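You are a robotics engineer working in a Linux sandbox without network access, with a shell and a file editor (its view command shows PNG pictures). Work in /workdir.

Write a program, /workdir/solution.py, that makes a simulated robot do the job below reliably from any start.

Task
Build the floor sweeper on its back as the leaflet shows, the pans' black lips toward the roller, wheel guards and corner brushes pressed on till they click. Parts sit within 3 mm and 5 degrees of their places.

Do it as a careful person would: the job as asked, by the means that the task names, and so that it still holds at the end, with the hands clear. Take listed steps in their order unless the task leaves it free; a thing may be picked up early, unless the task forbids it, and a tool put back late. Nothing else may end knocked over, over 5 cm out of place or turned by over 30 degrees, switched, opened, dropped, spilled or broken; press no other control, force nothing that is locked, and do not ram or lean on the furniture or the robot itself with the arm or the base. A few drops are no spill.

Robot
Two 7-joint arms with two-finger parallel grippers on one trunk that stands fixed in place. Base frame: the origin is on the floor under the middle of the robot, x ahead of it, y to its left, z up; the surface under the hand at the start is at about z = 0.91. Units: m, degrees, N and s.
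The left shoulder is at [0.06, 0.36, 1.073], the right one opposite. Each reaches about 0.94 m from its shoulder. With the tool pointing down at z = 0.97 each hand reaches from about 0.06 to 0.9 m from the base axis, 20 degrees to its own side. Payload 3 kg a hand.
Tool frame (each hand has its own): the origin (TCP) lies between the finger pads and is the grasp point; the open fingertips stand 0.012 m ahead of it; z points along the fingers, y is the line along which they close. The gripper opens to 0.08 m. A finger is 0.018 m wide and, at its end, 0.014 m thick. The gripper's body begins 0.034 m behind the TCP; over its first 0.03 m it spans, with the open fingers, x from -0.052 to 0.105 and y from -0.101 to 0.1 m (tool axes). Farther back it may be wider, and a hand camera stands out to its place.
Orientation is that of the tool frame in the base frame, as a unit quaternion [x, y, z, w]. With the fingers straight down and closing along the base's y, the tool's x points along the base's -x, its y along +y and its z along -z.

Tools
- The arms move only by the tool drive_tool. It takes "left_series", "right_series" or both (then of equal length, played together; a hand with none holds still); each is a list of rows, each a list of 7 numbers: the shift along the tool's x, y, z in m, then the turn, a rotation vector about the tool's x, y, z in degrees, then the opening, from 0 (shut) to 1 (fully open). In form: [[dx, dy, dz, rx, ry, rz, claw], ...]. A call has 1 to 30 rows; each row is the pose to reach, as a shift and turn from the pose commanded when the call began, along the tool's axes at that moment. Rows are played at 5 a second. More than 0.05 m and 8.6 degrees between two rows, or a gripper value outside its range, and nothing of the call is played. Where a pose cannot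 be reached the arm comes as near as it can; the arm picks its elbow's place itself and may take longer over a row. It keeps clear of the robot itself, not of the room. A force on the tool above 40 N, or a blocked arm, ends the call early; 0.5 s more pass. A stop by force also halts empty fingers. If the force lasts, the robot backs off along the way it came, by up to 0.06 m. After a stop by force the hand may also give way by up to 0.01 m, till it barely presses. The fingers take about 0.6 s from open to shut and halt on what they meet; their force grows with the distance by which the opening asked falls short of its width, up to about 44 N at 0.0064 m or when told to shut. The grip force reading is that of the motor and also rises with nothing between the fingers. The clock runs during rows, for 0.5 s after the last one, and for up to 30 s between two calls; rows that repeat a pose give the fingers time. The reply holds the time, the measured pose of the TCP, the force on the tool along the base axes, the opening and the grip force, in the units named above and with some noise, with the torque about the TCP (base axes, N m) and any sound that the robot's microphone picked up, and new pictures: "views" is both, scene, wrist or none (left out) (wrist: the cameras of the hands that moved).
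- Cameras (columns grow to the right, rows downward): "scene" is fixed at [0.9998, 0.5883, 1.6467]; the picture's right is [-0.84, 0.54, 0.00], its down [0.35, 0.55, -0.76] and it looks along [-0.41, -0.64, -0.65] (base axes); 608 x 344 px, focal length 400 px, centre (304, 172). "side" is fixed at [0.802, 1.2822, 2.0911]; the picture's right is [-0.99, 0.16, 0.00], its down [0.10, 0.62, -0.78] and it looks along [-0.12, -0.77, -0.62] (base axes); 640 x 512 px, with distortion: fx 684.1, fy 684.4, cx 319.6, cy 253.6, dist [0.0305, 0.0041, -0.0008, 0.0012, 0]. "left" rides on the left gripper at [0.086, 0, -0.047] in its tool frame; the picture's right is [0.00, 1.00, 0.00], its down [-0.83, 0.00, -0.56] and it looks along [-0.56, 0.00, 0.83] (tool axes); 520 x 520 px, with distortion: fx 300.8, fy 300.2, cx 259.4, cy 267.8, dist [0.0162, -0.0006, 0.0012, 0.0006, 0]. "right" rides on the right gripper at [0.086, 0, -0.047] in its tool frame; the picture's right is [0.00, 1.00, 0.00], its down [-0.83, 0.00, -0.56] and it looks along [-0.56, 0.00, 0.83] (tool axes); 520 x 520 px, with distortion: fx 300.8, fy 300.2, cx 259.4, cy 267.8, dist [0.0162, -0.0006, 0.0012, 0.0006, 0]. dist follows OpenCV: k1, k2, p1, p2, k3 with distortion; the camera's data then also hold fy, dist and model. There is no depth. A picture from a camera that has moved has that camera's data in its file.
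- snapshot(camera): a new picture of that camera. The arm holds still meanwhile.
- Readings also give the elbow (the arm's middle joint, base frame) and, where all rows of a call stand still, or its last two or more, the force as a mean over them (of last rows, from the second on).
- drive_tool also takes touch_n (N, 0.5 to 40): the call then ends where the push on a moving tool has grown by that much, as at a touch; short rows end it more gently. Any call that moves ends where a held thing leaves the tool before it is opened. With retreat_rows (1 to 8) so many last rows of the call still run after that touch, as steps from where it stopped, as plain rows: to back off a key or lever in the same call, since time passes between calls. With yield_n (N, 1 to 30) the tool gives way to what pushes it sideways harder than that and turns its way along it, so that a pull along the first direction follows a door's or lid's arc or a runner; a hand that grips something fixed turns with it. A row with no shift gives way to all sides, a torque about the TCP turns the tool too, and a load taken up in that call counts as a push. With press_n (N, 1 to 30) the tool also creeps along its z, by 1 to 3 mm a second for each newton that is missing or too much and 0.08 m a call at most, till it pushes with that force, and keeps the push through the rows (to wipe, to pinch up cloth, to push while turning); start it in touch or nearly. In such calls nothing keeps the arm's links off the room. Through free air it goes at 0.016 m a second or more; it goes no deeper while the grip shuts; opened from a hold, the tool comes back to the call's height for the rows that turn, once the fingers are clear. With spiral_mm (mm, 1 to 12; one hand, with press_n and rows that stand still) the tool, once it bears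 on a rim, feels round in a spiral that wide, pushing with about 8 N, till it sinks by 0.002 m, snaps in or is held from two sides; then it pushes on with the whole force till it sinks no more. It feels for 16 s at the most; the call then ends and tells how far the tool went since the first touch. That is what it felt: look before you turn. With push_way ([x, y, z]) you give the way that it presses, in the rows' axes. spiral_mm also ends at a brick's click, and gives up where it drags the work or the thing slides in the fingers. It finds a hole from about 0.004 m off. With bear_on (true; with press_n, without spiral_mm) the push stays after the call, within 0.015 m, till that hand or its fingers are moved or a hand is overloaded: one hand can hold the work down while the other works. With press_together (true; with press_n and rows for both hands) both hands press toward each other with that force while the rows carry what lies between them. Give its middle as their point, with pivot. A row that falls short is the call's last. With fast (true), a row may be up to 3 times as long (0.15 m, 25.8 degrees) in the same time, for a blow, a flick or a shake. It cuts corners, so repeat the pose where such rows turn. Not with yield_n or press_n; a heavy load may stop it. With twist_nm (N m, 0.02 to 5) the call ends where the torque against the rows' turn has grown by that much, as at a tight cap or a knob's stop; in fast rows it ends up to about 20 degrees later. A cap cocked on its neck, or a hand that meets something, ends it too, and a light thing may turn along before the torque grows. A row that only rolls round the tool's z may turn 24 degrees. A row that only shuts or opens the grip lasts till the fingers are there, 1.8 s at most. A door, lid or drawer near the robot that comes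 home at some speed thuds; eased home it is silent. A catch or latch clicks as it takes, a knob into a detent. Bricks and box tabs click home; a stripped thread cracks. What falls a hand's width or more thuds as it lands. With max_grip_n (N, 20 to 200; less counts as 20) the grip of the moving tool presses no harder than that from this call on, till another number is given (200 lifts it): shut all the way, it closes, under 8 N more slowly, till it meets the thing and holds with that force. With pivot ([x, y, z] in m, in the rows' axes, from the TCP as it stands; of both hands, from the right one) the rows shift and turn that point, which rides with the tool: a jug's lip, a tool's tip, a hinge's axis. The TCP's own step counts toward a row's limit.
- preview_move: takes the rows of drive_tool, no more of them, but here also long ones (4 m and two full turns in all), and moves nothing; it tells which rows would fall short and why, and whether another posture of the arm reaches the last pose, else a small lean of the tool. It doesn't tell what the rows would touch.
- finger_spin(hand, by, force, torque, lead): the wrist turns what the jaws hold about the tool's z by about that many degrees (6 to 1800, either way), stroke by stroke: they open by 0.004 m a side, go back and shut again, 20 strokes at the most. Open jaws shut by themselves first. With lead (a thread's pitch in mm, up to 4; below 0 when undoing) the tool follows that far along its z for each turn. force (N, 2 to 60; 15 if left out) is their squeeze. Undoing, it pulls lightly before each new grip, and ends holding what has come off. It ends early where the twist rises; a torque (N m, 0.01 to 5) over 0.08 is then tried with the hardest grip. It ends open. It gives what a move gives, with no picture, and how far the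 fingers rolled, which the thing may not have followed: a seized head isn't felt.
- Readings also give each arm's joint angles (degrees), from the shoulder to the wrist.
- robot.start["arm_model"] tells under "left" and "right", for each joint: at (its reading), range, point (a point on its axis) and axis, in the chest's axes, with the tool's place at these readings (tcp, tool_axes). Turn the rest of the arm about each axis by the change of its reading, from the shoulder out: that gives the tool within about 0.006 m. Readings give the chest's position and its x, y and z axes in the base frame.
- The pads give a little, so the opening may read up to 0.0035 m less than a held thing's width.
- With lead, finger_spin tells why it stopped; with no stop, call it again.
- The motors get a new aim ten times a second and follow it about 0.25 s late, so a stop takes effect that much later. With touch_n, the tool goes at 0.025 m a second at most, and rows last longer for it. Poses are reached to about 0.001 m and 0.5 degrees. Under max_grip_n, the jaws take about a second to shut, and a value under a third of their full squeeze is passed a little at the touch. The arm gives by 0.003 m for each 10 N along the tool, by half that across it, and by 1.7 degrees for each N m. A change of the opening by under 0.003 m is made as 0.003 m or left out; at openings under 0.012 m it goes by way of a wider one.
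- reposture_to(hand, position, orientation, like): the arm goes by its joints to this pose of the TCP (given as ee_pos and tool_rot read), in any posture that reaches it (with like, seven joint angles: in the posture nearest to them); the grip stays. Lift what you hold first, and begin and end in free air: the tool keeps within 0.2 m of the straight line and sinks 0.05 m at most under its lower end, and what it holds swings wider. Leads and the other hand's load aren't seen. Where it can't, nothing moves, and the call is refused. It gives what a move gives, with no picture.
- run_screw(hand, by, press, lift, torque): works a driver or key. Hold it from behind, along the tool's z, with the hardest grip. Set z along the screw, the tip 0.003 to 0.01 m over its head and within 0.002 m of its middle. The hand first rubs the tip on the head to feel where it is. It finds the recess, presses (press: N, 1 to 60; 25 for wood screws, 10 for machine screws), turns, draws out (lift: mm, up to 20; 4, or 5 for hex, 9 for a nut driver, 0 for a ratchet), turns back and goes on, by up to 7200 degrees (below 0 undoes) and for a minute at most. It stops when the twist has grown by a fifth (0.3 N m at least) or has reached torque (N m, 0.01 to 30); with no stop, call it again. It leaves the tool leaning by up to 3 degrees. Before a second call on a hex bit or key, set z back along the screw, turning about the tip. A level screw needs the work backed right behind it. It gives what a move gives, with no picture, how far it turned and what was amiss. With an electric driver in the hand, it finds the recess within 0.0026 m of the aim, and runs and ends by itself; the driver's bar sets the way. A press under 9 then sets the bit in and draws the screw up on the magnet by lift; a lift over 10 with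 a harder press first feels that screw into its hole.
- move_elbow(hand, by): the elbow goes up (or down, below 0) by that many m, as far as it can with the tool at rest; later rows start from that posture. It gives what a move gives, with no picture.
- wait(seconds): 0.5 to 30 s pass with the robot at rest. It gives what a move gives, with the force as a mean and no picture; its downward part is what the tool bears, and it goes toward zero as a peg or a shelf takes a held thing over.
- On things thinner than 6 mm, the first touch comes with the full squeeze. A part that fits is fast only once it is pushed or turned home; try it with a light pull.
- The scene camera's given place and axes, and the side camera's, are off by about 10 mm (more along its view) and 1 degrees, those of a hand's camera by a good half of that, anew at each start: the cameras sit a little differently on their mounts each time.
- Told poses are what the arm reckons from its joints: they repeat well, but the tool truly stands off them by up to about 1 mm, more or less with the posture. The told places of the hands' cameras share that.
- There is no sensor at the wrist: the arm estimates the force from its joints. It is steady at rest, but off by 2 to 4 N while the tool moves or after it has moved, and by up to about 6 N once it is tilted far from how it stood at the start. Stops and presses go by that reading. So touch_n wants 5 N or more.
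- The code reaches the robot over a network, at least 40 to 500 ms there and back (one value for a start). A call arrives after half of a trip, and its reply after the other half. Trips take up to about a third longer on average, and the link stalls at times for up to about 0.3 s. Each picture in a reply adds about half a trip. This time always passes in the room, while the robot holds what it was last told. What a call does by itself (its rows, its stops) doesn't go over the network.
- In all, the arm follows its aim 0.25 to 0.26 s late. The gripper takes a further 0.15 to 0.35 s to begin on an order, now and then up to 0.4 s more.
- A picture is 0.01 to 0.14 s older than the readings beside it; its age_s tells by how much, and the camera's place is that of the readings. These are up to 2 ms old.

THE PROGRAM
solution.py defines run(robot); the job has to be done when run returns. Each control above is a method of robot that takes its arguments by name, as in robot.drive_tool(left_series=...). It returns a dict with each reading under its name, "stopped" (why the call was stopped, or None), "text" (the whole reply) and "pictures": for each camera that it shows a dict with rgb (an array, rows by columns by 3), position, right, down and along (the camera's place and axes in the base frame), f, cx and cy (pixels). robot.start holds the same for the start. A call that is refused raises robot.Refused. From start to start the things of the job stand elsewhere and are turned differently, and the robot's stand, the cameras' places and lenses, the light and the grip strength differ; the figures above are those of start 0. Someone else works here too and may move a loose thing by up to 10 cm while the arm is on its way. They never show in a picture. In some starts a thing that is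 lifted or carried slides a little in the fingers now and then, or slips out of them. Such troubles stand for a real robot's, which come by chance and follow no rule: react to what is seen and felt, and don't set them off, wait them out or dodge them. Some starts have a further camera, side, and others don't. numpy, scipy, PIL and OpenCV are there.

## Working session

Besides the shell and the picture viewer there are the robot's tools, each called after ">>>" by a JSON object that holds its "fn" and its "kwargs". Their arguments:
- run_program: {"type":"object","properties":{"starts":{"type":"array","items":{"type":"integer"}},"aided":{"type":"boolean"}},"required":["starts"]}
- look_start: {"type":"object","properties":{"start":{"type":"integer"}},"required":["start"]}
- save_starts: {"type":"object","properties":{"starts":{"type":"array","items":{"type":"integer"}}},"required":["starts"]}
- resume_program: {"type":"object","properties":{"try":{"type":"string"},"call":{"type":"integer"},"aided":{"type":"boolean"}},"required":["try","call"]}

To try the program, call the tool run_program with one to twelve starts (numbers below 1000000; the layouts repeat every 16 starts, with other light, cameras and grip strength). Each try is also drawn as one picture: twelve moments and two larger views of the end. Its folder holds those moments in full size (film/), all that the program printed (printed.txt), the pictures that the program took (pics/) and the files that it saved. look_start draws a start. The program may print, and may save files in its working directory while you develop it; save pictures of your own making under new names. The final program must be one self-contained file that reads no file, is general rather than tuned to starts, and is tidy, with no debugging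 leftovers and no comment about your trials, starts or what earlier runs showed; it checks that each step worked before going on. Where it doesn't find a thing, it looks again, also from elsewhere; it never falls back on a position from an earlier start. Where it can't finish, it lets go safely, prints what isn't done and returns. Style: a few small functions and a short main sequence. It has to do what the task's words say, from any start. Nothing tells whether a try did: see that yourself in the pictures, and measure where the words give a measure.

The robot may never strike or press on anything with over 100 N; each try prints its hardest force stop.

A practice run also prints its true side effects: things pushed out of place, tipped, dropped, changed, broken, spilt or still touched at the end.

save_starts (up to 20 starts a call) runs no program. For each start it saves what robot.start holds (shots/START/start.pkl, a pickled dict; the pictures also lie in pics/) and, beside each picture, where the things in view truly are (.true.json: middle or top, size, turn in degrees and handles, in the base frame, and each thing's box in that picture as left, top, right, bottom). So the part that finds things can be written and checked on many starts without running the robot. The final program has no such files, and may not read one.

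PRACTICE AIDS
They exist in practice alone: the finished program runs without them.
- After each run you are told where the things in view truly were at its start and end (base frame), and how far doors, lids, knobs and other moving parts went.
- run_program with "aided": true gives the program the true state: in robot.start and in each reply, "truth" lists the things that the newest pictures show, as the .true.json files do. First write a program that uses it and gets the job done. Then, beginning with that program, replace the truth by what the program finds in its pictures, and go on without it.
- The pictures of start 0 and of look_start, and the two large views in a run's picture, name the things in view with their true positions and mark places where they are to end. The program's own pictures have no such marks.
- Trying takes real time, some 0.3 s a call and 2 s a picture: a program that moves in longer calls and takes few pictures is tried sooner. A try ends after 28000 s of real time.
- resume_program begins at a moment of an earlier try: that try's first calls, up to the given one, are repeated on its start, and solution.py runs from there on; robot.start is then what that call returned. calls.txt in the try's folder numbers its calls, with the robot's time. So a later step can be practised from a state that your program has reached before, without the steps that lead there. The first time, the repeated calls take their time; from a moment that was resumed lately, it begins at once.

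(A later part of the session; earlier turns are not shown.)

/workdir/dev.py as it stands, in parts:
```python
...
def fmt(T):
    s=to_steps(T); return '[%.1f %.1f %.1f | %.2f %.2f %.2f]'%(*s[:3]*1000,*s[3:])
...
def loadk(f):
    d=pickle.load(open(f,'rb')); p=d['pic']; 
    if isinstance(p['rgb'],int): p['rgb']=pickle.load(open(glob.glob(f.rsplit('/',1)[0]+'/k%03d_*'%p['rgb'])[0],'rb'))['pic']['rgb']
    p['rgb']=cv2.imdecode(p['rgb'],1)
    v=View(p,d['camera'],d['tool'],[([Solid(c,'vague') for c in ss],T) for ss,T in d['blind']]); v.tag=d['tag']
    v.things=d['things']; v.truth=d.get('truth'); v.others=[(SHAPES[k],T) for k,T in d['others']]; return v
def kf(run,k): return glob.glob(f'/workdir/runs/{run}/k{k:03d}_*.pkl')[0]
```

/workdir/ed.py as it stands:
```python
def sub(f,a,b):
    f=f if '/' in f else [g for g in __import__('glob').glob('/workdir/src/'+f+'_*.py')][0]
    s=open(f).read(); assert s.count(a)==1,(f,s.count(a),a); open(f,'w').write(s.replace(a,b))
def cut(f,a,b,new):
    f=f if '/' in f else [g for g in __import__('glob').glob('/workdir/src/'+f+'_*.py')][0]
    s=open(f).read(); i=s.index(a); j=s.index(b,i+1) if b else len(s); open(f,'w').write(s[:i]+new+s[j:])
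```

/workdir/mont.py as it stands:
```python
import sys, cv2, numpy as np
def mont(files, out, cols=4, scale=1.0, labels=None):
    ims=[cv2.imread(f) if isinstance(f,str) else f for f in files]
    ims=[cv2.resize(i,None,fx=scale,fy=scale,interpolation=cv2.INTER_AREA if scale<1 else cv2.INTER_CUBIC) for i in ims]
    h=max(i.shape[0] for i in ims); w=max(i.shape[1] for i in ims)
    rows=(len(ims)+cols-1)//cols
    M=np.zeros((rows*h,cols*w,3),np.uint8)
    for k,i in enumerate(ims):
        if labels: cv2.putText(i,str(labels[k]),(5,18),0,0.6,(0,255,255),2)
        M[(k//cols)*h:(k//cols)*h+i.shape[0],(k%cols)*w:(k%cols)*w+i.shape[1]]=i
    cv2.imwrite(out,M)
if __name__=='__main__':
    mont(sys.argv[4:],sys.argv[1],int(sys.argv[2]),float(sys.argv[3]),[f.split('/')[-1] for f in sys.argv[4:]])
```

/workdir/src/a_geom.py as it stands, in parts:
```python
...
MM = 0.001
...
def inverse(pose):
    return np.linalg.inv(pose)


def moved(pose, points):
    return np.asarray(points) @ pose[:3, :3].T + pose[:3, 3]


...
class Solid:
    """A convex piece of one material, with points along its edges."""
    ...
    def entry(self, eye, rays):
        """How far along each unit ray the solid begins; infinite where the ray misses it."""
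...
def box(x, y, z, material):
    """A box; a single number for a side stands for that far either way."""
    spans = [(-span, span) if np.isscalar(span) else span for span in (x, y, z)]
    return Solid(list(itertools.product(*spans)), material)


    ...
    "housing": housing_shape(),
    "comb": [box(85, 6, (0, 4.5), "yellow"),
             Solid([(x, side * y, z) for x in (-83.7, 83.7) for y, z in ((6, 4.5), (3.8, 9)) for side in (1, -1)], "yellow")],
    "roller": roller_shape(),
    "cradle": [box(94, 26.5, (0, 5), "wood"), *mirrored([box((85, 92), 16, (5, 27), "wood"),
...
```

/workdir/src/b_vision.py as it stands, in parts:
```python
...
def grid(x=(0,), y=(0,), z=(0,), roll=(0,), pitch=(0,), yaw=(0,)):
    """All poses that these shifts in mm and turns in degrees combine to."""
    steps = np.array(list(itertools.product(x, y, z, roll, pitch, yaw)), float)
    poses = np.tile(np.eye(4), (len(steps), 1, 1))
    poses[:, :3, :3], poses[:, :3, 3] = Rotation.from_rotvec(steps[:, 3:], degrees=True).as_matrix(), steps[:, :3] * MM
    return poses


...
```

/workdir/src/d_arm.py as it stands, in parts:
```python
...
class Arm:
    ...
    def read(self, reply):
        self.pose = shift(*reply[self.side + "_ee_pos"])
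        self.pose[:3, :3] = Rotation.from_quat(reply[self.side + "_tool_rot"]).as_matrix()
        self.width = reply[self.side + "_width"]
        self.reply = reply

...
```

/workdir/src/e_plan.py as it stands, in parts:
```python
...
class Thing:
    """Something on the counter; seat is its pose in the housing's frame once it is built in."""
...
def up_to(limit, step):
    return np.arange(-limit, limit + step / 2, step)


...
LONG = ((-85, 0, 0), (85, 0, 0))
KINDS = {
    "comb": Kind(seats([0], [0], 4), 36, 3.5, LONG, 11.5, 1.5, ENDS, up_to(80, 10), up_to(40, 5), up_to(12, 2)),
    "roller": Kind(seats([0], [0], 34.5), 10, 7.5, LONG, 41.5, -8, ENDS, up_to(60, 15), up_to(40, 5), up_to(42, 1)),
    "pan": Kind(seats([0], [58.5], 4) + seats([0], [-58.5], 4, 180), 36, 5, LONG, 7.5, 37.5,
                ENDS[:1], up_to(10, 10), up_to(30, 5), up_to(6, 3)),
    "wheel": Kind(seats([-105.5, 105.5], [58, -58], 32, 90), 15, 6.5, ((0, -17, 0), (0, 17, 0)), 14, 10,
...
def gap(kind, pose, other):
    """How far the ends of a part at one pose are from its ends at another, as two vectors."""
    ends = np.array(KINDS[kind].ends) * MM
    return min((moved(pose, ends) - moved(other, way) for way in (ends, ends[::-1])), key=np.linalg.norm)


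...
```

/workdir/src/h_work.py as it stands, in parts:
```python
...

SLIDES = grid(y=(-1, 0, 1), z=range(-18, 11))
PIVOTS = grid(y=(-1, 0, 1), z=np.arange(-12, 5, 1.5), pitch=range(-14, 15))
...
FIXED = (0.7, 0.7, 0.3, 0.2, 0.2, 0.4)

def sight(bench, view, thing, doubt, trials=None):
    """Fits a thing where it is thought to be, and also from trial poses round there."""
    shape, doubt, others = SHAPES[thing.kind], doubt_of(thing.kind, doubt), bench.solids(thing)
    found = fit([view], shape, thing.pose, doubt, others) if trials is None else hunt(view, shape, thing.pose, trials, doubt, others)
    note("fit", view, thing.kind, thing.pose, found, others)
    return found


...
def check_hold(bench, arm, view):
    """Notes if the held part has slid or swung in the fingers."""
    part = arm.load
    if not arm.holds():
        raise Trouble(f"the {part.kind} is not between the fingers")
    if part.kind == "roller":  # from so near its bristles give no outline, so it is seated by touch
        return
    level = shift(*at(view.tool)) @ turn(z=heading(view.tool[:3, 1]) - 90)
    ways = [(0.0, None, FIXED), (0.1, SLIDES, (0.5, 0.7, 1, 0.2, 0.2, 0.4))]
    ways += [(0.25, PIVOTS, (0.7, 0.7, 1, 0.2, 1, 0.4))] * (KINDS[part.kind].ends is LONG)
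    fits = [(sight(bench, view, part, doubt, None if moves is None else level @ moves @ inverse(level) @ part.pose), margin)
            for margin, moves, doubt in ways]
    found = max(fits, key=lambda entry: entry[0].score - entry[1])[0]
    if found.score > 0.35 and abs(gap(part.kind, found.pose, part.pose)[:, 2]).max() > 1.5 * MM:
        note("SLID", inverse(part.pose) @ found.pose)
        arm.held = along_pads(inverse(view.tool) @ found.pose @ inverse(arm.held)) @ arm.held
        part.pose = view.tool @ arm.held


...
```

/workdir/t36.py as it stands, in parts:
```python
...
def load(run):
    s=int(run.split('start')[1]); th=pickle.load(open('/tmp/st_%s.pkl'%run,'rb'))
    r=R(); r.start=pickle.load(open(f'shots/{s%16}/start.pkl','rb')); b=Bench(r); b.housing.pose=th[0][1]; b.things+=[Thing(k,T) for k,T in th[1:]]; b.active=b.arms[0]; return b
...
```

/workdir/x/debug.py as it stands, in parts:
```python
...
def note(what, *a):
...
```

```bash
cd /workdir && rm -rf /tmp/src_020 && cp -r src /tmp/src_020 && cat t33.py t23.py t34.py; ls runs | tail -45; df -h /workdir | tail -1
```

```text
from dev import *
import sys,dev,re; dev.note=lambda *a:None
ALL=grid(x=up_to(6,1),y=(-1,0,1),z=range(-14,8,1),pitch=range(-8,9))
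kind=sys.argv[1]
for d in sorted(glob.glob('runs/01[89]*')+glob.glob('runs/020*')):
    L=open(d+'/log.txt').read().split('\n')
    for i,l in enumerate(L):
        if l.startswith('gripped '+kind) and re.match(r'\s+k\d+ hold',L[i+1]):
            k=int(re.match(r'\s+k(\d+)',L[i+1])[1]); v=loadk(kf(d[5:],k)); _,guess=v.things[1]
            old=[x.split()[3] for x in L[i+1:i+4] if ' hold ' in x]; sl=[x for x in L[i+1:i+5] if x.startswith('SLID')]
            level=shift(*at(v.tool))@turn(z=heading(v.tool[:3,1])-90)
            f=hunt(v,SHAPES[kind],guess,level@ALL@inverse(level)@guess,(2,.7,2,.2,2,.4),v.others)
            tr=[t for t in v.truth if t['name'].endswith(kind)]; mid=moved(f.pose,(0,0,.024 if kind=='pan' else .0045)); tr=min(tr,key=lambda t:np.linalg.norm(t['centre']-mid)) if tr else None
            s=to_steps(inverse(level)@f.pose@inverse(guess)@level)
            print(d[5:],k,'/'.join(old),'-> %.2f x%.1f y%.1f z%.1f p%.1f'%(f.score,*s[:3]*1000,s[4]),tr and ('T',tr['tilt'],(np.subtract(tr['centre'],mid)@f.pose[:3,:3]*1000).round().astype(int).tolist()),*sl,flush=True)
from dev import *
import sys,dev; dev.note=lambda *a:None
class R: pass
def state(run):
    s=int(run.split('start')[1]); f=sorted(glob.glob(f'runs/{run}/k*survey.pkl'))[-1]; th=pickle.load(open(f,'rb'))['things']
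    r=R(); r.start=pickle.load(open(f'shots/{s%16}/start.pkl','rb')); b=Bench(r); b.housing.pose=th[0][1]; b.things+=[Thing(k,T) for k,T in th[1:]]; return b
if __name__=='__main__':
    b=state('017_start21'); H=b.housing.pose; c=b.all('comb')[0]
    for t in b.things: print(t.kind,fmt(inverse(H)@t.pose)) if t.kind in('comb','leaflet','bottle','roller') else 0
    for drop in ([],['bottle'],['leaflet'],['roller','cradle'],['bottle','leaflet']):
        rel=b.relief(c,*[t for t in b.things if t.kind in drop])
        for tg in (KINDS['comb'].seats,LEDGES):
            P=plan(b,c,tg,rel); print(drop,len(tg),round(P.cost,1),P.arm and (P.arm.side,fmt(P.grasp),fmt(P.twin)))
    fs=sorted(glob.glob('runs/017_start21/k*survey.pkl'))[:26]; ims=[]
    for f in fs:
        v=loadk(f)
        if v.project(at(b.all('bottle')[0].pose)+(0,0,.05))[1]:
            im=draw(v,[])
            for t in b.all('bottle')+b.all('leaflet'):
                for p in v.project(moved(t.pose,SHAPES[t.kind][0].edges[:,:3]))[0]: cv2.circle(im,tuple(int(q) for q in np.clip(p,-999,999)),1,(255,0,255),-1)
            ims.append(im)
    mont(ims[:4],'v/a.png',4,1)
from dev import *
import sys,dev,re; dev.note=lambda *a:None
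ALL=grid(x=up_to(2,1),y=up_to(1.5,.5),z=range(-4,5,1))
V={'hold':[],'locate':[],'judge':[]}
for d in sorted(glob.glob('runs/01[89]*')+glob.glob('runs/020*')):
    L=open(d+'/log.txt').read().split('\n')
    for i,l in enumerate(L):
        if l.startswith('gripped comb') and re.match(r'\s+k\d+ hold',L[i+1]):
            k=int(re.match(r'\s+k(\d+)',L[i+1])[1]); V['hold'].append(loadk(kf(d[5:],k)))
            k=[int(re.match(r'\s+k(\d+)',x)[1]) for x in L[:i] if ' locate comb' in x][-1]; V['locate'].append(loadk(kf(d[5:],k)))
            k=[int(re.match(r'\s+k(\d+)',x)[1]) for x in L[i:] if ' judge comb' in x][:1]; V['judge']+=[loadk(kf(d[5:],j)) for j in k]
            break
for w in map(float,sys.argv[1:]):
    sh=[box(85,6,(0,4.5),'yellow'),Solid([(x,s*y,z) for x in (-83.7,83.7) for y,z in ((min(6,w+1),4.5),(w,9)) for s in (1,-1)],'yellow')]
    R=[]
    for v in V['hold']:
        g=v.things[1][1]; level=shift(*at(v.tool))@turn(z=heading(v.tool[:3,1])-90)
        f=hunt(v,sh,g,level@ALL@inverse(level)@g,(1,.7,2,.2,.2,.4),v.others); R.append((f.score,(at(f.pose)-at(g))[2]*1000))
    R=np.array(R); print(w,'hold score %.2f min %.2f  z mean %.1f sd %.1f'%(R[:,0].mean(),R[:,0].min(),R[:,1].mean(),R[:,1].std()),R[:,1].round().astype(int))
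    for key,doubt,tr in(('locate',FLAT,NEARBY),('judge',SNUG,CLOSE)):
        R=[]
        for v in V[key]:
            g=v.things[1][1]; f=hunt(v,sh,g,g@tr,doubt,v.others); mid=moved(f.pose,(0,0,.0045)); t=[t for t in v.truth if t['name'].endswith('comb')]
            if t: R.append((f.score,*(np.subtract(t[0]['centre'],mid)@f.pose[:3,:3]*1000)))
        R=np.array(R); print('  ',key,'score %.2f min %.2f'%(R[:,0].mean(),R[:,0].min()),'rms',np.sqrt((R[:,1:]**2).mean(0)).round(2),'z',R[:,3].mean().round(1),flush=True)
015_start8
016_start0
016_start1
017_start16
017_start17
017_start18
017_start19
017_start20
017_start21
017_start22
017_start23
017_start24
017_start25
017_start26
017_start29
018_start33
018_start34
018_start36
018_start37
018_start38
018_start40
018_start41
018_start42
018_start46
018_start47
019_start48
019_start51
019_start52
019_start54
019_start55
019_start56
019_start57
019_start59
019_start60
019_start61
020_start64
020_start65
020_start66
020_start67
020_start69
020_start71
020_start74
020_start75
020_start76
020_start77
/dev/vda        252G  7.6G   74G  10% /
```

```bash
cd /workdir && grep -h -B4 SLID runs/020*/log.txt runs/019*/log.txt runs/018*/log.txt | grep -v "^--" | cut -c1-140 | head -150
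```

```text
gripped comb 0.0112 24.1 [-0.2 -0.2 0.3 | 0.22 -0.06 0.03]
   k32 hold comb 0.81 [-0.4 -0.2 0.1 | -0.00 -0.00 0.34] T[ 0  1 -1]
   k33 hold comb 0.93 [-0.6 0.1 2.2 | 0.00 -0.02 0.09] T[ 0  0 -3]
   k34 hold comb 0.91 [-0.6 -0.1 1.5 | -0.00 -1.01 0.24] T[ 0  1 -3]
SLID [-0.6 0.1 2.2 | 0.00 -0.02 0.09]
gripped pan 0.0077 24.4 [-0.8 -0.0 -1.5 | 0.02 -0.35 0.27]
   k60 hold pan 0.17 [-0.1 -0.3 -0.1 | 0.00 -0.08 0.26] T[-1 -1  2]
   k61 hold pan 0.84 [0.0 -1.6 1.6 | 0.01 -0.01 0.31] T[-1  0  0]
   k62 hold pan 0.84 [0.1 -1.6 1.7 | 0.01 -0.00 0.32] T[-1  0  0]
SLID [0.0 -1.6 1.6 | 0.01 -0.01 0.31]
reached [0.2 0.2 0.2 | 0.06 -0.15 0.05] False
gripped brush 0.0344 33.1 [0.4 0.2 -0.0 | 0.06 -0.15 0.05]
   k319 hold brush 0.38 [0.1 -0.3 0.0 | 0.00 0.01 -0.00] T[1 0 0]
   k320 hold brush 0.57 [-0.1 -0.9 -2.5 | -0.00 -0.00 -0.00] T[2 1 3]
SLID [-0.1 -0.9 -2.5 | -0.00 -0.00 -0.00]
gripped comb 0.0108 37.4 [-0.0 -0.3 0.5 | 0.12 -0.23 0.00]
   k27 hold comb 0.17 [0.0 -0.7 -0.0 | -0.00 0.00 0.16] T[-2  1  0]
   k28 hold comb 0.77 [-0.0 -0.7 1.7 | -0.01 0.03 0.14] T[-2  1 -2]
   k29 hold comb 0.90 [0.1 -0.7 2.7 | 0.00 -0.51 0.08] T[-3  1 -3]
SLID [-0.0 -0.7 1.7 | -0.01 0.03 0.14]
gripped pan 0.0072 37.0 [0.4 -0.5 0.3 | 0.17 0.09 -0.04]
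   k64 hold pan 0.07 [-0.0 0.5 0.0 | -0.01 0.01 0.22] T[ 3 -1  0]
   k65 hold pan 0.24 [-0.0 1.3 1.8 | -0.01 0.03 0.28] T[ 3 -2 -2]
   k66 hold pan 0.41 [5.1 0.4 -0.7 | -0.02 -5.81 0.17] T[ 0 -1  1]
SLID [5.1 0.4 -0.7 | -0.02 -5.81 0.17]
gripped pan 0.0072 37.3 [-0.3 -0.1 -0.2 | 0.16 0.17 -0.04]
   k91 hold pan 0.22 [-0.1 2.1 -0.3 | -0.05 0.06 0.33] T[ 0 -5 -7]
   k92 hold pan 0.68 [-0.7 -1.8 -6.7 | 0.02 -0.02 0.26] T[ 1 -1 -1]
   k93 hold pan 0.63 [-1.3 -0.8 -4.7 | -0.01 0.89 -0.03] T[ 1 -2 -3]
SLID [-0.7 -1.8 -6.7 | 0.02 -0.02 0.26]
gripped pan 0.0072 36.8 [-0.2 0.0 0.2 | -0.12 -0.06 0.04]
   k102 hold pan 0.07 [-0.0 0.4 0.1 | -0.02 0.05 -0.05] T[ 2 -1  1]
   k103 hold pan 0.22 [-0.0 1.1 1.7 | -0.00 -0.01 -0.01] T[ 3 -1 -1]
   k104 hold pan 0.54 [5.3 0.3 2.1 | -0.00 -5.50 -0.02] T[-1  0 -1]
SLID [5.3 0.3 2.1 | -0.00 -5.50 -0.02]
spiral [0.0 1.8 18.7 | 0.29 1.84 0.62] 0.0072
   k113 hold pan 0.04 [0.0 0.0 0.0 | 0.00 0.00 -0.00] T[-2  0 -2]
   k114 hold pan 0.38 [0.0 1.1 9.0 | 0.01 0.00 0.09] T[ -2  -1 -11]
   k115 hold pan 0.37 [-2.4 -0.1 2.2 | 0.01 3.08 0.13] T[-1  0 -4]
SLID [0.0 1.1 9.0 | 0.01 0.00 0.09]
   k131 hold pan 0.94 [-0.4 -1.2 0.4 | 0.02 0.09 0.17] T[0 0 1]
   k132 hold pan 0.58 [-0.4 -1.7 -0.3 | 0.05 0.05 -0.06] T[ 0  0 -2]
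   k133 hold pan 0.73 [-0.3 -1.2 -2.1 | 0.01 0.06 0.09] T[0 0 0]
   k134 hold pan 0.72 [-0.5 -1.2 -2.0 | 0.02 0.33 0.14] T[0 0 0]
SLID [-0.3 -1.2 -2.1 | 0.01 0.06 0.09]
reached [-0.2 -0.0 0.4 | -0.22 0.00 -0.12] False
gripped brush 0.0276 36.3 [-0.4 0.1 -3.7 | -0.21 -0.36 0.02]
   k282 hold brush 0.40 [0.6 -0.0 -0.2 | -0.00 0.02 0.00] T[ 0 -1  0]
   k283 hold brush 0.55 [0.1 -0.6 2.4 | -0.01 0.02 0.00] T[ 0 -1 -2]
SLID [0.1 -0.6 2.4 | -0.01 0.02 0.00]
   k396 hold brush 0.61 [0.9 -0.4 -0.2 | 0.01 0.02 0.00] T[ 0 -1  0]
   k397 hold brush 0.64 [0.2 -0.6 -0.9 | -0.01 0.01 -0.00] T[ 1 -1  1]
   k398 hold brush 0.30 [-0.0 -0.4 0.0 | 0.01 -0.00 0.00] T[2 0 0]
   k399 hold brush 0.45 [-0.3 -1.2 -1.9 | 0.01 -0.01 0.00] T[2 0 2]
SLID [-0.3 -1.2 -1.9 | 0.01 -0.01 0.00]
gripped comb 0.0112 34.1 [0.7 -0.3 -0.5 | -0.21 0.13 0.02]
   k26 hold comb 0.18 [0.0 -0.5 -0.0 | 0.00 0.01 -0.07] T[-2  0 -2]
   k27 hold comb 0.68 [-0.1 -0.6 2.7 | -0.00 0.01 -0.18] T[-2  0 -5]
   k28 hold comb 0.83 [-0.2 -0.5 0.2 | 0.00 1.77 0.08] T[-2  0 -2]
SLID [-0.1 -0.6 2.7 | -0.00 0.01 -0.18]
reached [-0.3 0.4 -0.1 | 0.10 0.06 0.01] False
gripped brush 0.0343 34.5 [-0.4 0.4 -0.3 | 0.10 0.06 0.01]
   k337 hold brush 0.44 [-0.0 1.0 0.1 | -0.00 0.00 0.00] T[-1 -1 -1]
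   k338 hold brush 0.74 [-0.1 1.9 -1.1 | 0.04 -0.01 0.00] T[-1 -2  1]
SLID [-0.1 1.9 -1.1 | 0.04 -0.01 0.00]
   k61 hold pan 0.87 [-1.3 0.7 -1.4 | 0.01 1.12 -0.13] T[0 2 1]
   k62 hold pan 0.65 [-0.3 -0.1 -0.1 | 0.01 -0.03 0.08] T[-1  2 -2]
   k63 hold pan 0.85 [-0.6 0.7 -2.6 | 0.02 -0.07 0.05] T[0 1 1]
   k64 hold pan 0.91 [-1.2 0.6 -3.8 | -0.01 0.88 -0.09] T[0 1 2]
SLID [-0.6 0.7 -2.6 | 0.02 -0.07 0.05]
   k70 hold wheel 0.83 [0.4 0.9 0.1 | 0.01 -0.00 -0.09] T[2 0 0]
   k71 hold wheel 0.83 [0.4 1.0 0.0 | 0.00 0.00 -0.02] T[2 0 0]
   k72 hold wheel 0.22 [-0.2 0.7 -0.0 | -0.00 0.00 -0.06] T[ 2  0 -3]
   k73 hold wheel 0.80 [0.2 0.9 -2.9 | 0.01 -0.00 -0.01] T[1 0 0]
SLID [0.2 0.9 -2.9 | 0.01 -0.00 -0.01]
      SPIRAL ['the left tool went since the first touch: [0.0011, 0.0002, 0.0]']
spiral [-1.5 -0.8 7.6 | -0.15 0.08 -0.02] 0.0132
   k83 hold wheel 0.15 [-0.0 -0.6 -0.0 | -0.00 0.00 -0.05] T[-1  0 -7]
   k84 hold wheel 0.69 [0.3 -1.0 -6.5 | 0.00 0.00 0.04] T[-1  0  0]
SLID [0.3 -1.0 -6.5 | 0.00 0.00 0.04]
   k124 hold wheel 0.73 [0.1 0.9 -0.0 | -0.00 -0.00 -0.05] T[ 2 -1 -1]
   k125 hold wheel 0.73 [0.1 0.9 0.0 | -0.00 -0.00 -0.05] T[ 2 -1 -1]
   k126 hold wheel 0.36 [0.0 0.7 0.0 | -0.00 0.00 -0.07] T[ 1  0 -5]
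   k127 hold wheel 0.74 [-0.2 1.0 -4.3 | -0.00 -0.00 0.05] T[1 0 0]
SLID [-0.2 1.0 -4.3 | -0.00 -0.00 0.05]
reached [0.3 0.6 0.5 | -0.09 0.02 -0.09] False
gripped brush 0.0286 29.6 [-2.1 0.4 -3.1 | 0.07 -0.05 0.21]
   k240 hold brush 0.03 [0.1 -0.0 0.0 | -0.00 0.00 0.00] T[-2  7  4]
   k241 hold brush 0.42 [1.0 0.4 3.5 | -0.01 -0.00 -0.00] T[-3  6  1]
SLID [1.0 0.4 3.5 | -0.01 -0.00 -0.00]
reached [0.1 0.2 -0.0 | -0.08 0.06 -0.09] False
gripped brush 0.0307 29.6 [0.1 0.0 -2.8 | 0.58 0.11 0.00]
   k268 hold brush 0.04 [-0.0 -0.5 0.0 | 0.00 -0.00 -0.00] T[3 0 3]
   k269 hold brush 0.47 [0.4 0.8 9.0 | 0.00 0.00 -0.00] T[ 2 -2 -6]
SLID [0.4 0.8 9.0 | 0.00 0.00 -0.00]
reached [-0.5 -0.2 -0.3 | -0.02 0.07 0.02] False
gripped brush 0.029 29.4 [0.7 -0.5 -3.5 | 0.42 -0.33 0.07]
   k283 hold brush 0.41 [-0.6 0.6 0.0 | -0.01 -0.00 0.00] T[-1  3  3]
   k284 hold brush 0.53 [-0.8 0.9 10.8 | -0.01 0.00 -0.00] T[ 0  2 -7]
SLID [-0.8 0.9 10.8 | -0.01 0.00 -0.00]
reached [0.0 0.4 -0.8 | 0.03 0.02 -0.24] False
gripped brush 0.0311 29.8 [0.5 0.5 -1.7 | -0.33 -0.06 0.30]
   k297 hold brush 0.25 [-0.1 0.3 0.0 | -0.00 0.00 0.00] T[ 0 -1  9]
   k298 hold brush 0.56 [-0.6 -0.9 11.7 | 0.00 -0.02 0.00] T[ 0  0 -3]
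SLID [-0.6 -0.9 11.7 | 0.00 -0.02 0.00]
gripped pan 0.0073 32.8 [-0.7 0.2 -0.3 | 0.09 0.05 -0.15]
   k85 hold pan 0.12 [0.2 -0.2 0.2 | 0.00 0.06 0.07] T[ 2 -2  1]
   k86 hold pan 0.22 [-0.0 -1.6 3.6 | 0.02 -0.02 0.04] T[ 2  0 -3]
   k87 hold pan 0.48 [4.4 0.1 0.9 | -0.00 -4.51 0.03] T[-1 -2  0]
SLID [4.4 0.1 0.9 | -0.00 -4.51 0.03]
   k88 hold pan 0.44 [-0.0 0.4 0.0 | -0.02 0.00 0.07] T[-1 -2  0]
   k89 hold pan 0.56 [0.4 -0.5 3.4 | -0.03 0.06 0.08] T[-1 -1 -3]
   k90 hold pan 0.66 [-0.6 -0.3 1.3 | 0.03 1.61 0.03] T[-1 -1 -1]
SLID [0.4 -0.5 3.4 | -0.03 0.06 0.08]
reached [0.3 -0.2 0.3 | 0.22 -0.11 0.26] False
gripped wheel 0.0133 40.9 [0.2 -0.2 0.1 | 0.22 -0.11 0.26]
   k118 hold wheel 0.29 [-0.0 0.5 -0.0 | 0.00 -0.00 0.09] T[-1 -1 -3]
   k119 hold wheel 0.82 [-0.0 0.5 -3.3 | -0.01 -0.00 0.07] T[-1 -1  0]
SLID [-0.0 0.5 -3.3 | -0.01 -0.00 0.07]
   k109 hold pan 0.91 [0.3 -0.9 -0.3 | 0.04 -0.16 0.26] T[1 1 1]
   k110 hold pan 0.44 [1.0 -1.1 -0.1 | 0.04 0.15 -0.42] T[-1  0 -3]
   k111 hold pan 0.73 [0.3 -1.0 -3.7 | 0.00 -0.21 0.08] T[0 0 1]
   k112 hold pan 0.80 [0.3 -1.1 -4.0 | 0.01 -0.55 0.12] T[0 0 1]
SLID [0.3 -1.0 -3.7 | 0.00 -0.21 0.08]
reached [0.7 0.2 0.2 | 0.13 -0.23 0.02] False
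gripped wheel 0.0133 34.1 [0.4 0.2 -0.4 | -0.00 0.07 0.03]
   k142 hold wheel 0.19 [0.1 0.7 0.0 | 0.00 -0.00 -0.07] T[ -4   0 -11]
   k143 hold wheel 0.86 [-3.7 0.9 -13.0 | 0.00 -0.00 -0.09] T[-1  0  2]
SLID [-3.7 0.9 -13.0 | 0.00 -0.00 -0.09]
reached [0.4 -0.7 0.5 | -0.10 0.07 0.06] False
gripped brush 0.0331 34.1 [1.1 -0.5 -1.3 | -0.02 -0.26 0.02]
   k260 hold brush 0.52 [-1.9 0.3 -0.1 | 0.00 -0.01 -0.00] T[-2 -2 -1]
   k261 hold brush 0.63 [-1.3 1.2 -3.1 | -0.00 -0.02 -0.00] T[-2 -3  2]
SLID [-1.3 1.2 -3.1 | -0.00 -0.02 -0.00]
reached [0.1 0.1 0.2 | 0.03 -0.11 -0.22] False
gripped brush 0.0272 36.0 [0.0 -0.0 0.1 | -0.02 -0.12 0.36]
   k343 hold brush 0.02 [-0.0 -0.0 0.0 | -0.00 0.00 0.00] T[ 4 -1  0]
   k344 hold brush 0.56 [0.1 -0.8 6.8 | 0.01 0.00 -0.00] T[ 3  0 -7]
SLID [0.1 -0.8 6.8 | 0.01 0.00 -0.00]
      SPIRAL ['the left tool went since the first touch: [0.0005, 0.0005, -0.0002]']
spiral [1.2 0.5 62.8 | 0.06 -0.30 0.17] 0.013
   k187 hold wheel 0.18 [-0.1 0.1 -0.0 | 0.00 -0.00 0.00] T[ 2  0 -6]
   k188 hold wheel 0.38 [-0.0 -0.5 -3.3 | 0.00 0.00 0.00] T[ 2  1 -2]
SLID [-0.0 -0.5 -3.3 | 0.00 0.00 0.00]
reached [0.0 0.1 0.1 | -0.10 0.13 -0.12] False
gripped wheel 0.0133 39.7 [-0.1 0.1 -0.3 | -0.10 0.13 -0.12]
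   k209 hold wheel 0.27 [0.1 0.2 0.0 | -0.00 -0.00 0.02] T[ 3 -1 -7]
   k210 hold wheel 0.65 [0.0 0.0 -5.2 | -0.00 0.00 0.01] T[ 3 -1 -2]
SLID [0.0 0.0 -5.2 | -0.00 0.00 0.01]
   k225 find housing 0.89 [-1.3 13.8 -0.2 | -0.18 -0.04 -6.94] T[ 0 -1  0]
```

```bash
cd /workdir && export OMP_NUM_THREADS=1 && python3 - <<'E'
from ed import *
sub('a','''    "comb": [box(85, 6, (0, 4.5), "yellow"),
             Solid([(x, side * y, z) for x in (-83.7, 83.7) for y, z in ((6, 4.5), (3.8, 9)) for side in (1, -1)], "yellow")],
''','''    "comb": [box(85, 6, (0, 4.5), "yellow"),
             Solid([(x, side * y, z) for x in (-83.7, 83.7) for y, z in ((6, 4.5), (5.75, 9)) for side in (1, -1)], "yellow")],
''')
cut('h','SLIDES = grid','def sight','''# What a held part may have done: nothing, slid, or pivoted. By how much each must fit better, its trials and its doubt.
SLIPS = [(0.0, grid(x=up_to(3, 1), y=up_to(1.5, 0.75)), (1.5, 1, 0.3, 0.2, 0.2, 0.4)),
         (0.1, grid(x=up_to(3, 1.5), y=(-1, 0, 1), z=range(-18, 11)), (1, 0.7, 1, 0.2, 0.2, 0.4)),
         (0.25, grid(x=(-2, 0, 2), y=(-1, 0, 1), z=np.arange(-12, 5, 1.5), pitch=range(-14, 15)), (1, 0.7, 1, 0.2, 1, 0.4))]
ASTRAY = grid(x=up_to(8, 2), y=up_to(8, 2), z=range(0, 14, 2), pitch=up_to(6, 3))


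''')
cut('h','    ways = [(0.0, None, FIXED)','        note("SLID"','''    fits = [(sight(bench, view, part, doubt, level @ moves @ inverse(level) @ part.pose), margin)
            for margin, moves, doubt in SLIPS[:3 if KINDS[part.kind].ends is LONG else 2]]
    found = max(fits, key=lambda entry: entry[0].score - entry[1])[0]
    rise = gap(part.kind, found.pose, part.pose)[:, 2]
    if found.score > 0.35 and (rise.min() < -1.5 * MM or rise.max() > 4 * MM):
''')
E
cat > t38.py <<'E'
from dev import *
import sys,dev,re; dev.note=lambda *a:None
class B:
    def __init__(s,o): s.o=o
    def solids(s,*a): return s.o
class A:
    def holds(s): return True
n=0
for d in sorted(glob.glob('runs/'+sys.argv[1]+'*')):
    L=open(d+'/log.txt').read().split('\n')
    for i,l in enumerate(L):
        m=re.match(r'\s+k(\d+) hold (\w+)',l)
        if m and m[2] in sys.argv[2:]:
            k=int(m[1]); raw=pickle.load(open(kf(d[5:],k),'rb'))
            if isinstance(raw['pic']['rgb'],int): continue
            v=loadk(kf(d[5:],k)); kind,guess=v.things[1]
            a=A(); a.load=Thing(kind,guess); a.held=inverse(v.tool)@guess; S=[]
            _s=sight
            def sp(*x): 
                f=_s(*x); S.append(f); return f
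            dev.sight=sp; t=time.time(); dev.check_hold(B(v.others),a,v); t=time.time()-t
            mid=moved(guess,(0,0,dict(comb=4.5,pan=24,wheel=0,guard=7,brush=12)[kind]*MM)); tr=[t for t in v.truth if t['name'].endswith(kind)]
            tr=min(tr,key=lambda t:np.linalg.norm(t['centre']-mid)) if tr else None
            dz=(tr['centre'][2]-mid[2])*1000 if tr else 0
            old=[x for x in L[i+1:i+4] if x.startswith('SLID')]; ch=not np.allclose(a.load.pose,guess); n+=1
            if ch or old or abs(dz)>2 or max(f.score for f in S)<.45: print(d[5:],k,kind,'/'.join('%.2f'%f.score for f in S),'NEW',fmt(inverse(guess)@a.load.pose) if ch else '-','OLD',old[0][5:] if old else '-','T',tr and ((np.subtract(tr['centre'],mid)@guess[:3,:3]*1000).round().astype(int).tolist(),tr['tilt']),'%.1fs'%t,flush=True)
print(n)
E
(python3 t38.py 020 comb pan > /tmp/o1 &  python3 t38.py 01[89] comb pan > /tmp/o2; wait); cat /tmp/o1 /tmp/o2
```

```text
020_start64 32 comb 0.94/0.93/0.93 NEW - OLD [-0.6 0.1 2.2 | 0.00 -0.02 0.09] T ([0, 1, -1], 0) 1.2s
020_start64 35 comb 0.81/0.93/0.91 NEW [0.2 0.0 -1.9 | -0.00 0.01 0.00] OLD - T ([-1, 0, -3], 0) 1.1s
020_start64 60 pan 0.32/0.22/0.61 NEW - OLD [0.0 -1.6 1.6 | 0.01 -0.01 0.31] T ([-1, -1, 2], 4) 1.4s
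020_start67 27 comb 0.88/0.88/0.88 NEW - OLD [-0.0 -0.7 1.7 | -0.01 0.03 0.14] T ([-2, 0, 0], 0) 1.1s
020_start67 42 comb 0.85/0.94/0.93 NEW - OLD - T ([1, 1, -4], 15) 1.0s
020_start67 45 comb 0.63/0.69/0.73 NEW - OLD - T ([0, 0, -3], 1) 1.2s
020_start67 64 pan 0.85/0.87/0.85 NEW - OLD [5.1 0.4 -0.7 | -0.02 -5.81 0.17] T ([3, 0, 0], 0) 1.9s
020_start67 67 pan 0.37/0.44/0.83 NEW [-2.9 0.0 -2.2 | 0.00 5.91 0.00] OLD - T ([0, 0, -1], 6) 2.0s
020_start67 71 pan 0.25/0.31/0.59 NEW [-6.2 0.0 -0.7 | 0.00 9.57 0.00] OLD - T ([-2, 0, -1], 10) 1.9s
020_start67 75 pan 0.26/0.29/0.55 NEW [-8.8 0.0 -0.7 | 0.00 12.39 -0.00] OLD - T ([-2, 0, 0], 13) 2.0s
020_start67 91 pan 0.67/0.69/0.63 NEW - OLD [-0.7 -1.8 -6.7 | 0.02 -0.02 0.26] T ([0, -3, -7], 4) 1.7s
020_start67 102 pan 0.89/0.89/0.91 NEW - OLD [5.3 0.3 2.1 | -0.00 -5.50 -0.02] T ([2, 0, 1], 0) 2.1s
020_start67 105 pan 0.44/0.46/0.85 NEW [-3.1 0.0 -1.7 | -0.00 5.78 0.00] OLD - T ([0, 0, -1], 6) 1.9s
020_start67 109 pan 0.31/0.36/0.83 NEW [-5.5 0.0 -1.4 | -0.00 8.90 0.00] OLD - T ([-2, 0, -1], 8) 2.0s
020_start67 113 pan 0.25/0.37/0.51 NEW [0.0 0.0 9.0 | -0.00 0.01 0.00] OLD [0.0 1.1 9.0 | 0.01 0.00 0.09] T ([-2, 0, -2], 10) 1.9s
020_start67 132 pan 0.54/0.73/0.72 NEW [-0.4 0.0 -2.1 | 0.00 0.08 0.00] OLD [-0.3 -1.2 -2.1 | 0.01 0.06 0.09] T ([0, -2, -2], 0) 1.9s
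020_start71 26 comb 0.16/0.66/0.72 NEW - OLD [-0.1 -0.6 2.7 | -0.00 0.01 -0.18] T ([-2, 0, -2], 4) 1.1s
020_start74 62 pan 0.65/0.92/0.90 NEW [-0.8 -0.0 -3.2 | 0.00 0.06 0.00] OLD [-0.6 0.7 -2.6 | 0.02 -0.07 0.05] T ([-1, 2, -2], 0) 1.8s
020_start75 85 pan 0.93/0.72/0.93 NEW - OLD [4.4 0.1 0.9 | -0.00 -4.51 0.03] T ([2, -2, 1], 0) 1.8s
020_start75 88 pan 0.45/0.58/0.92 NEW [-2.5 -0.0 -0.4 | 0.00 4.85 0.00] OLD [0.4 -0.5 3.4 | -0.03 0.06 0.08] T ([-1, -2, 0], 5) 2.0s
020_start77 45 comb 0.39/0.50/0.48 NEW [-3.0 -0.0 5.4 | -0.00 0.01 -0.00] OLD - T ([-1, 1, -1], 27) 1.0s
020_start77 110 pan 0.64/0.69/0.80 NEW - OLD [0.3 -1.0 -3.7 | 0.00 -0.21 0.08] T ([0, -2, -3], 0) 2.1s
74
018_start33 30 comb 0.96/0.96/0.96 NEW - OLD [1.3 -0.4 3.3 | -0.00 -0.84 0.02] T ([3, -1, 0], 0) 1.0s
018_start34 29 comb 0.95/0.95/0.95 NEW - OLD [-0.1 -0.3 -1.7 | 0.00 -0.01 -0.37] T ([-1, 0, 1], 3) 1.0s
018_start37 34 comb 0.77/0.97/0.97 NEW - OLD [0.1 0.7 1.7 | -0.00 0.02 -0.10] T ([1, 0, 1], 10) 0.9s
018_start37 42 comb 0.66/0.93/0.92 NEW - OLD [0.2 -0.1 1.6 | -0.01 0.06 -0.11] T ([1, -1, 1], 0) 1.1s
018_start40 25 comb 0.83/0.86/0.91 NEW - OLD [-1.1 -0.3 4.3 | -0.00 4.50 0.64] T ([-2, 1, 0], 0) 1.1s
018_start40 28 comb 0.88/0.89/0.90 NEW - OLD - T ([-1, 0, -5], 7) 1.2s
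018_start41 24 comb 0.89/0.92/0.93 NEW - OLD [0.6 -0.4 2.0 | 0.01 -1.89 -0.25] T ([5, 0, 1], 0) 1.0s
018_start42 29 comb 0.95/0.95/0.95 NEW - OLD [0.8 -0.8 3.1 | 0.01 -2.30 -0.30] T ([2, -1, 0], 3) 1.0s
018_start46 33 comb 0.96/0.83/0.83 NEW - OLD [0.0 0.0 2.2 | 0.00 1.05 0.17] T ([0, -1, 0], 179) 1.0s
018_start46 36 comb 0.96/0.96/0.96 NEW - OLD - T ([0, -1, -2], 174) 1.1s
018_start47 34 comb 0.48/0.49/0.50 NEW - OLD [0.0 0.6 2.3 | -0.01 0.08 -0.05] T ([-2, 1, -1], 0) 0.7s
018_start47 37 comb 0.35/0.45/0.46 NEW - OLD - T ([-2, 1, -2], 0) 0.9s
019_start56 110 pan 0.34/0.39/0.47 NEW - OLD [-2.8 -1.8 -0.2 | 0.02 3.72 -0.02] T ([-2, -2, 1], 4) 2.1s
019_start56 135 pan 0.33/0.42/0.63 NEW [-3.4 -0.0 -0.1 | -0.00 4.30 0.00] OLD [-3.4 -1.8 -0.1 | 0.02 4.30 0.01] T ([-3, -2, 1], 4) 2.5s
019_start56 148 pan 0.54/0.59/0.61 NEW - OLD - T ([1, 1, -2], 1) 2.1s
019_start56 156 pan 0.64/0.92/0.92 NEW [-1.0 0.0 -3.6 | -0.00 -0.21 0.00] OLD [-1.0 0.4 -3.6 | 0.01 -0.23 -0.03] T ([-2, 0, -3], 0) 1.8s
019_start57 90 pan 0.27/0.29/0.43 NEW - OLD - T ([0, 2, 0], 1) 1.6s
019_start59 137 pan 0.36/0.41/0.58 NEW - OLD [-2.6 0.4 0.3 | -0.01 3.94 0.31] T ([-1, 1, 1], 3) 1.7s
019_start60 30 comb 0.62/0.83/0.79 NEW - OLD [-1.1 -0.7 3.3 | 0.00 1.57 0.10] T ([-2, 0, 0], 1) 0.9s
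019_start61 110 pan 0.67/0.72/0.77 NEW - OLD [0.6 0.8 -3.7 | 0.01 -0.11 0.15] T ([2, 2, -3], 1) 1.8s
019_start61 114 pan 0.10/0.10/0.12 NEW - OLD - T ([-4, 2, 1], 17) 1.7s
019_start61 118 pan 0.16/0.15/0.17 NEW - OLD - T ([-4, 2, 2], 17) 1.8s
019_start61 139 pan 0.25/0.22/0.36 NEW - OLD - T ([0, 2, 0], 7) 1.7s
019_start61 143 pan 0.26/0.44/0.48 NEW [-3.2 0.0 10.4 | -0.00 0.01 0.00] OLD - T ([-2, 1, 0], 11) 1.8s
144
```

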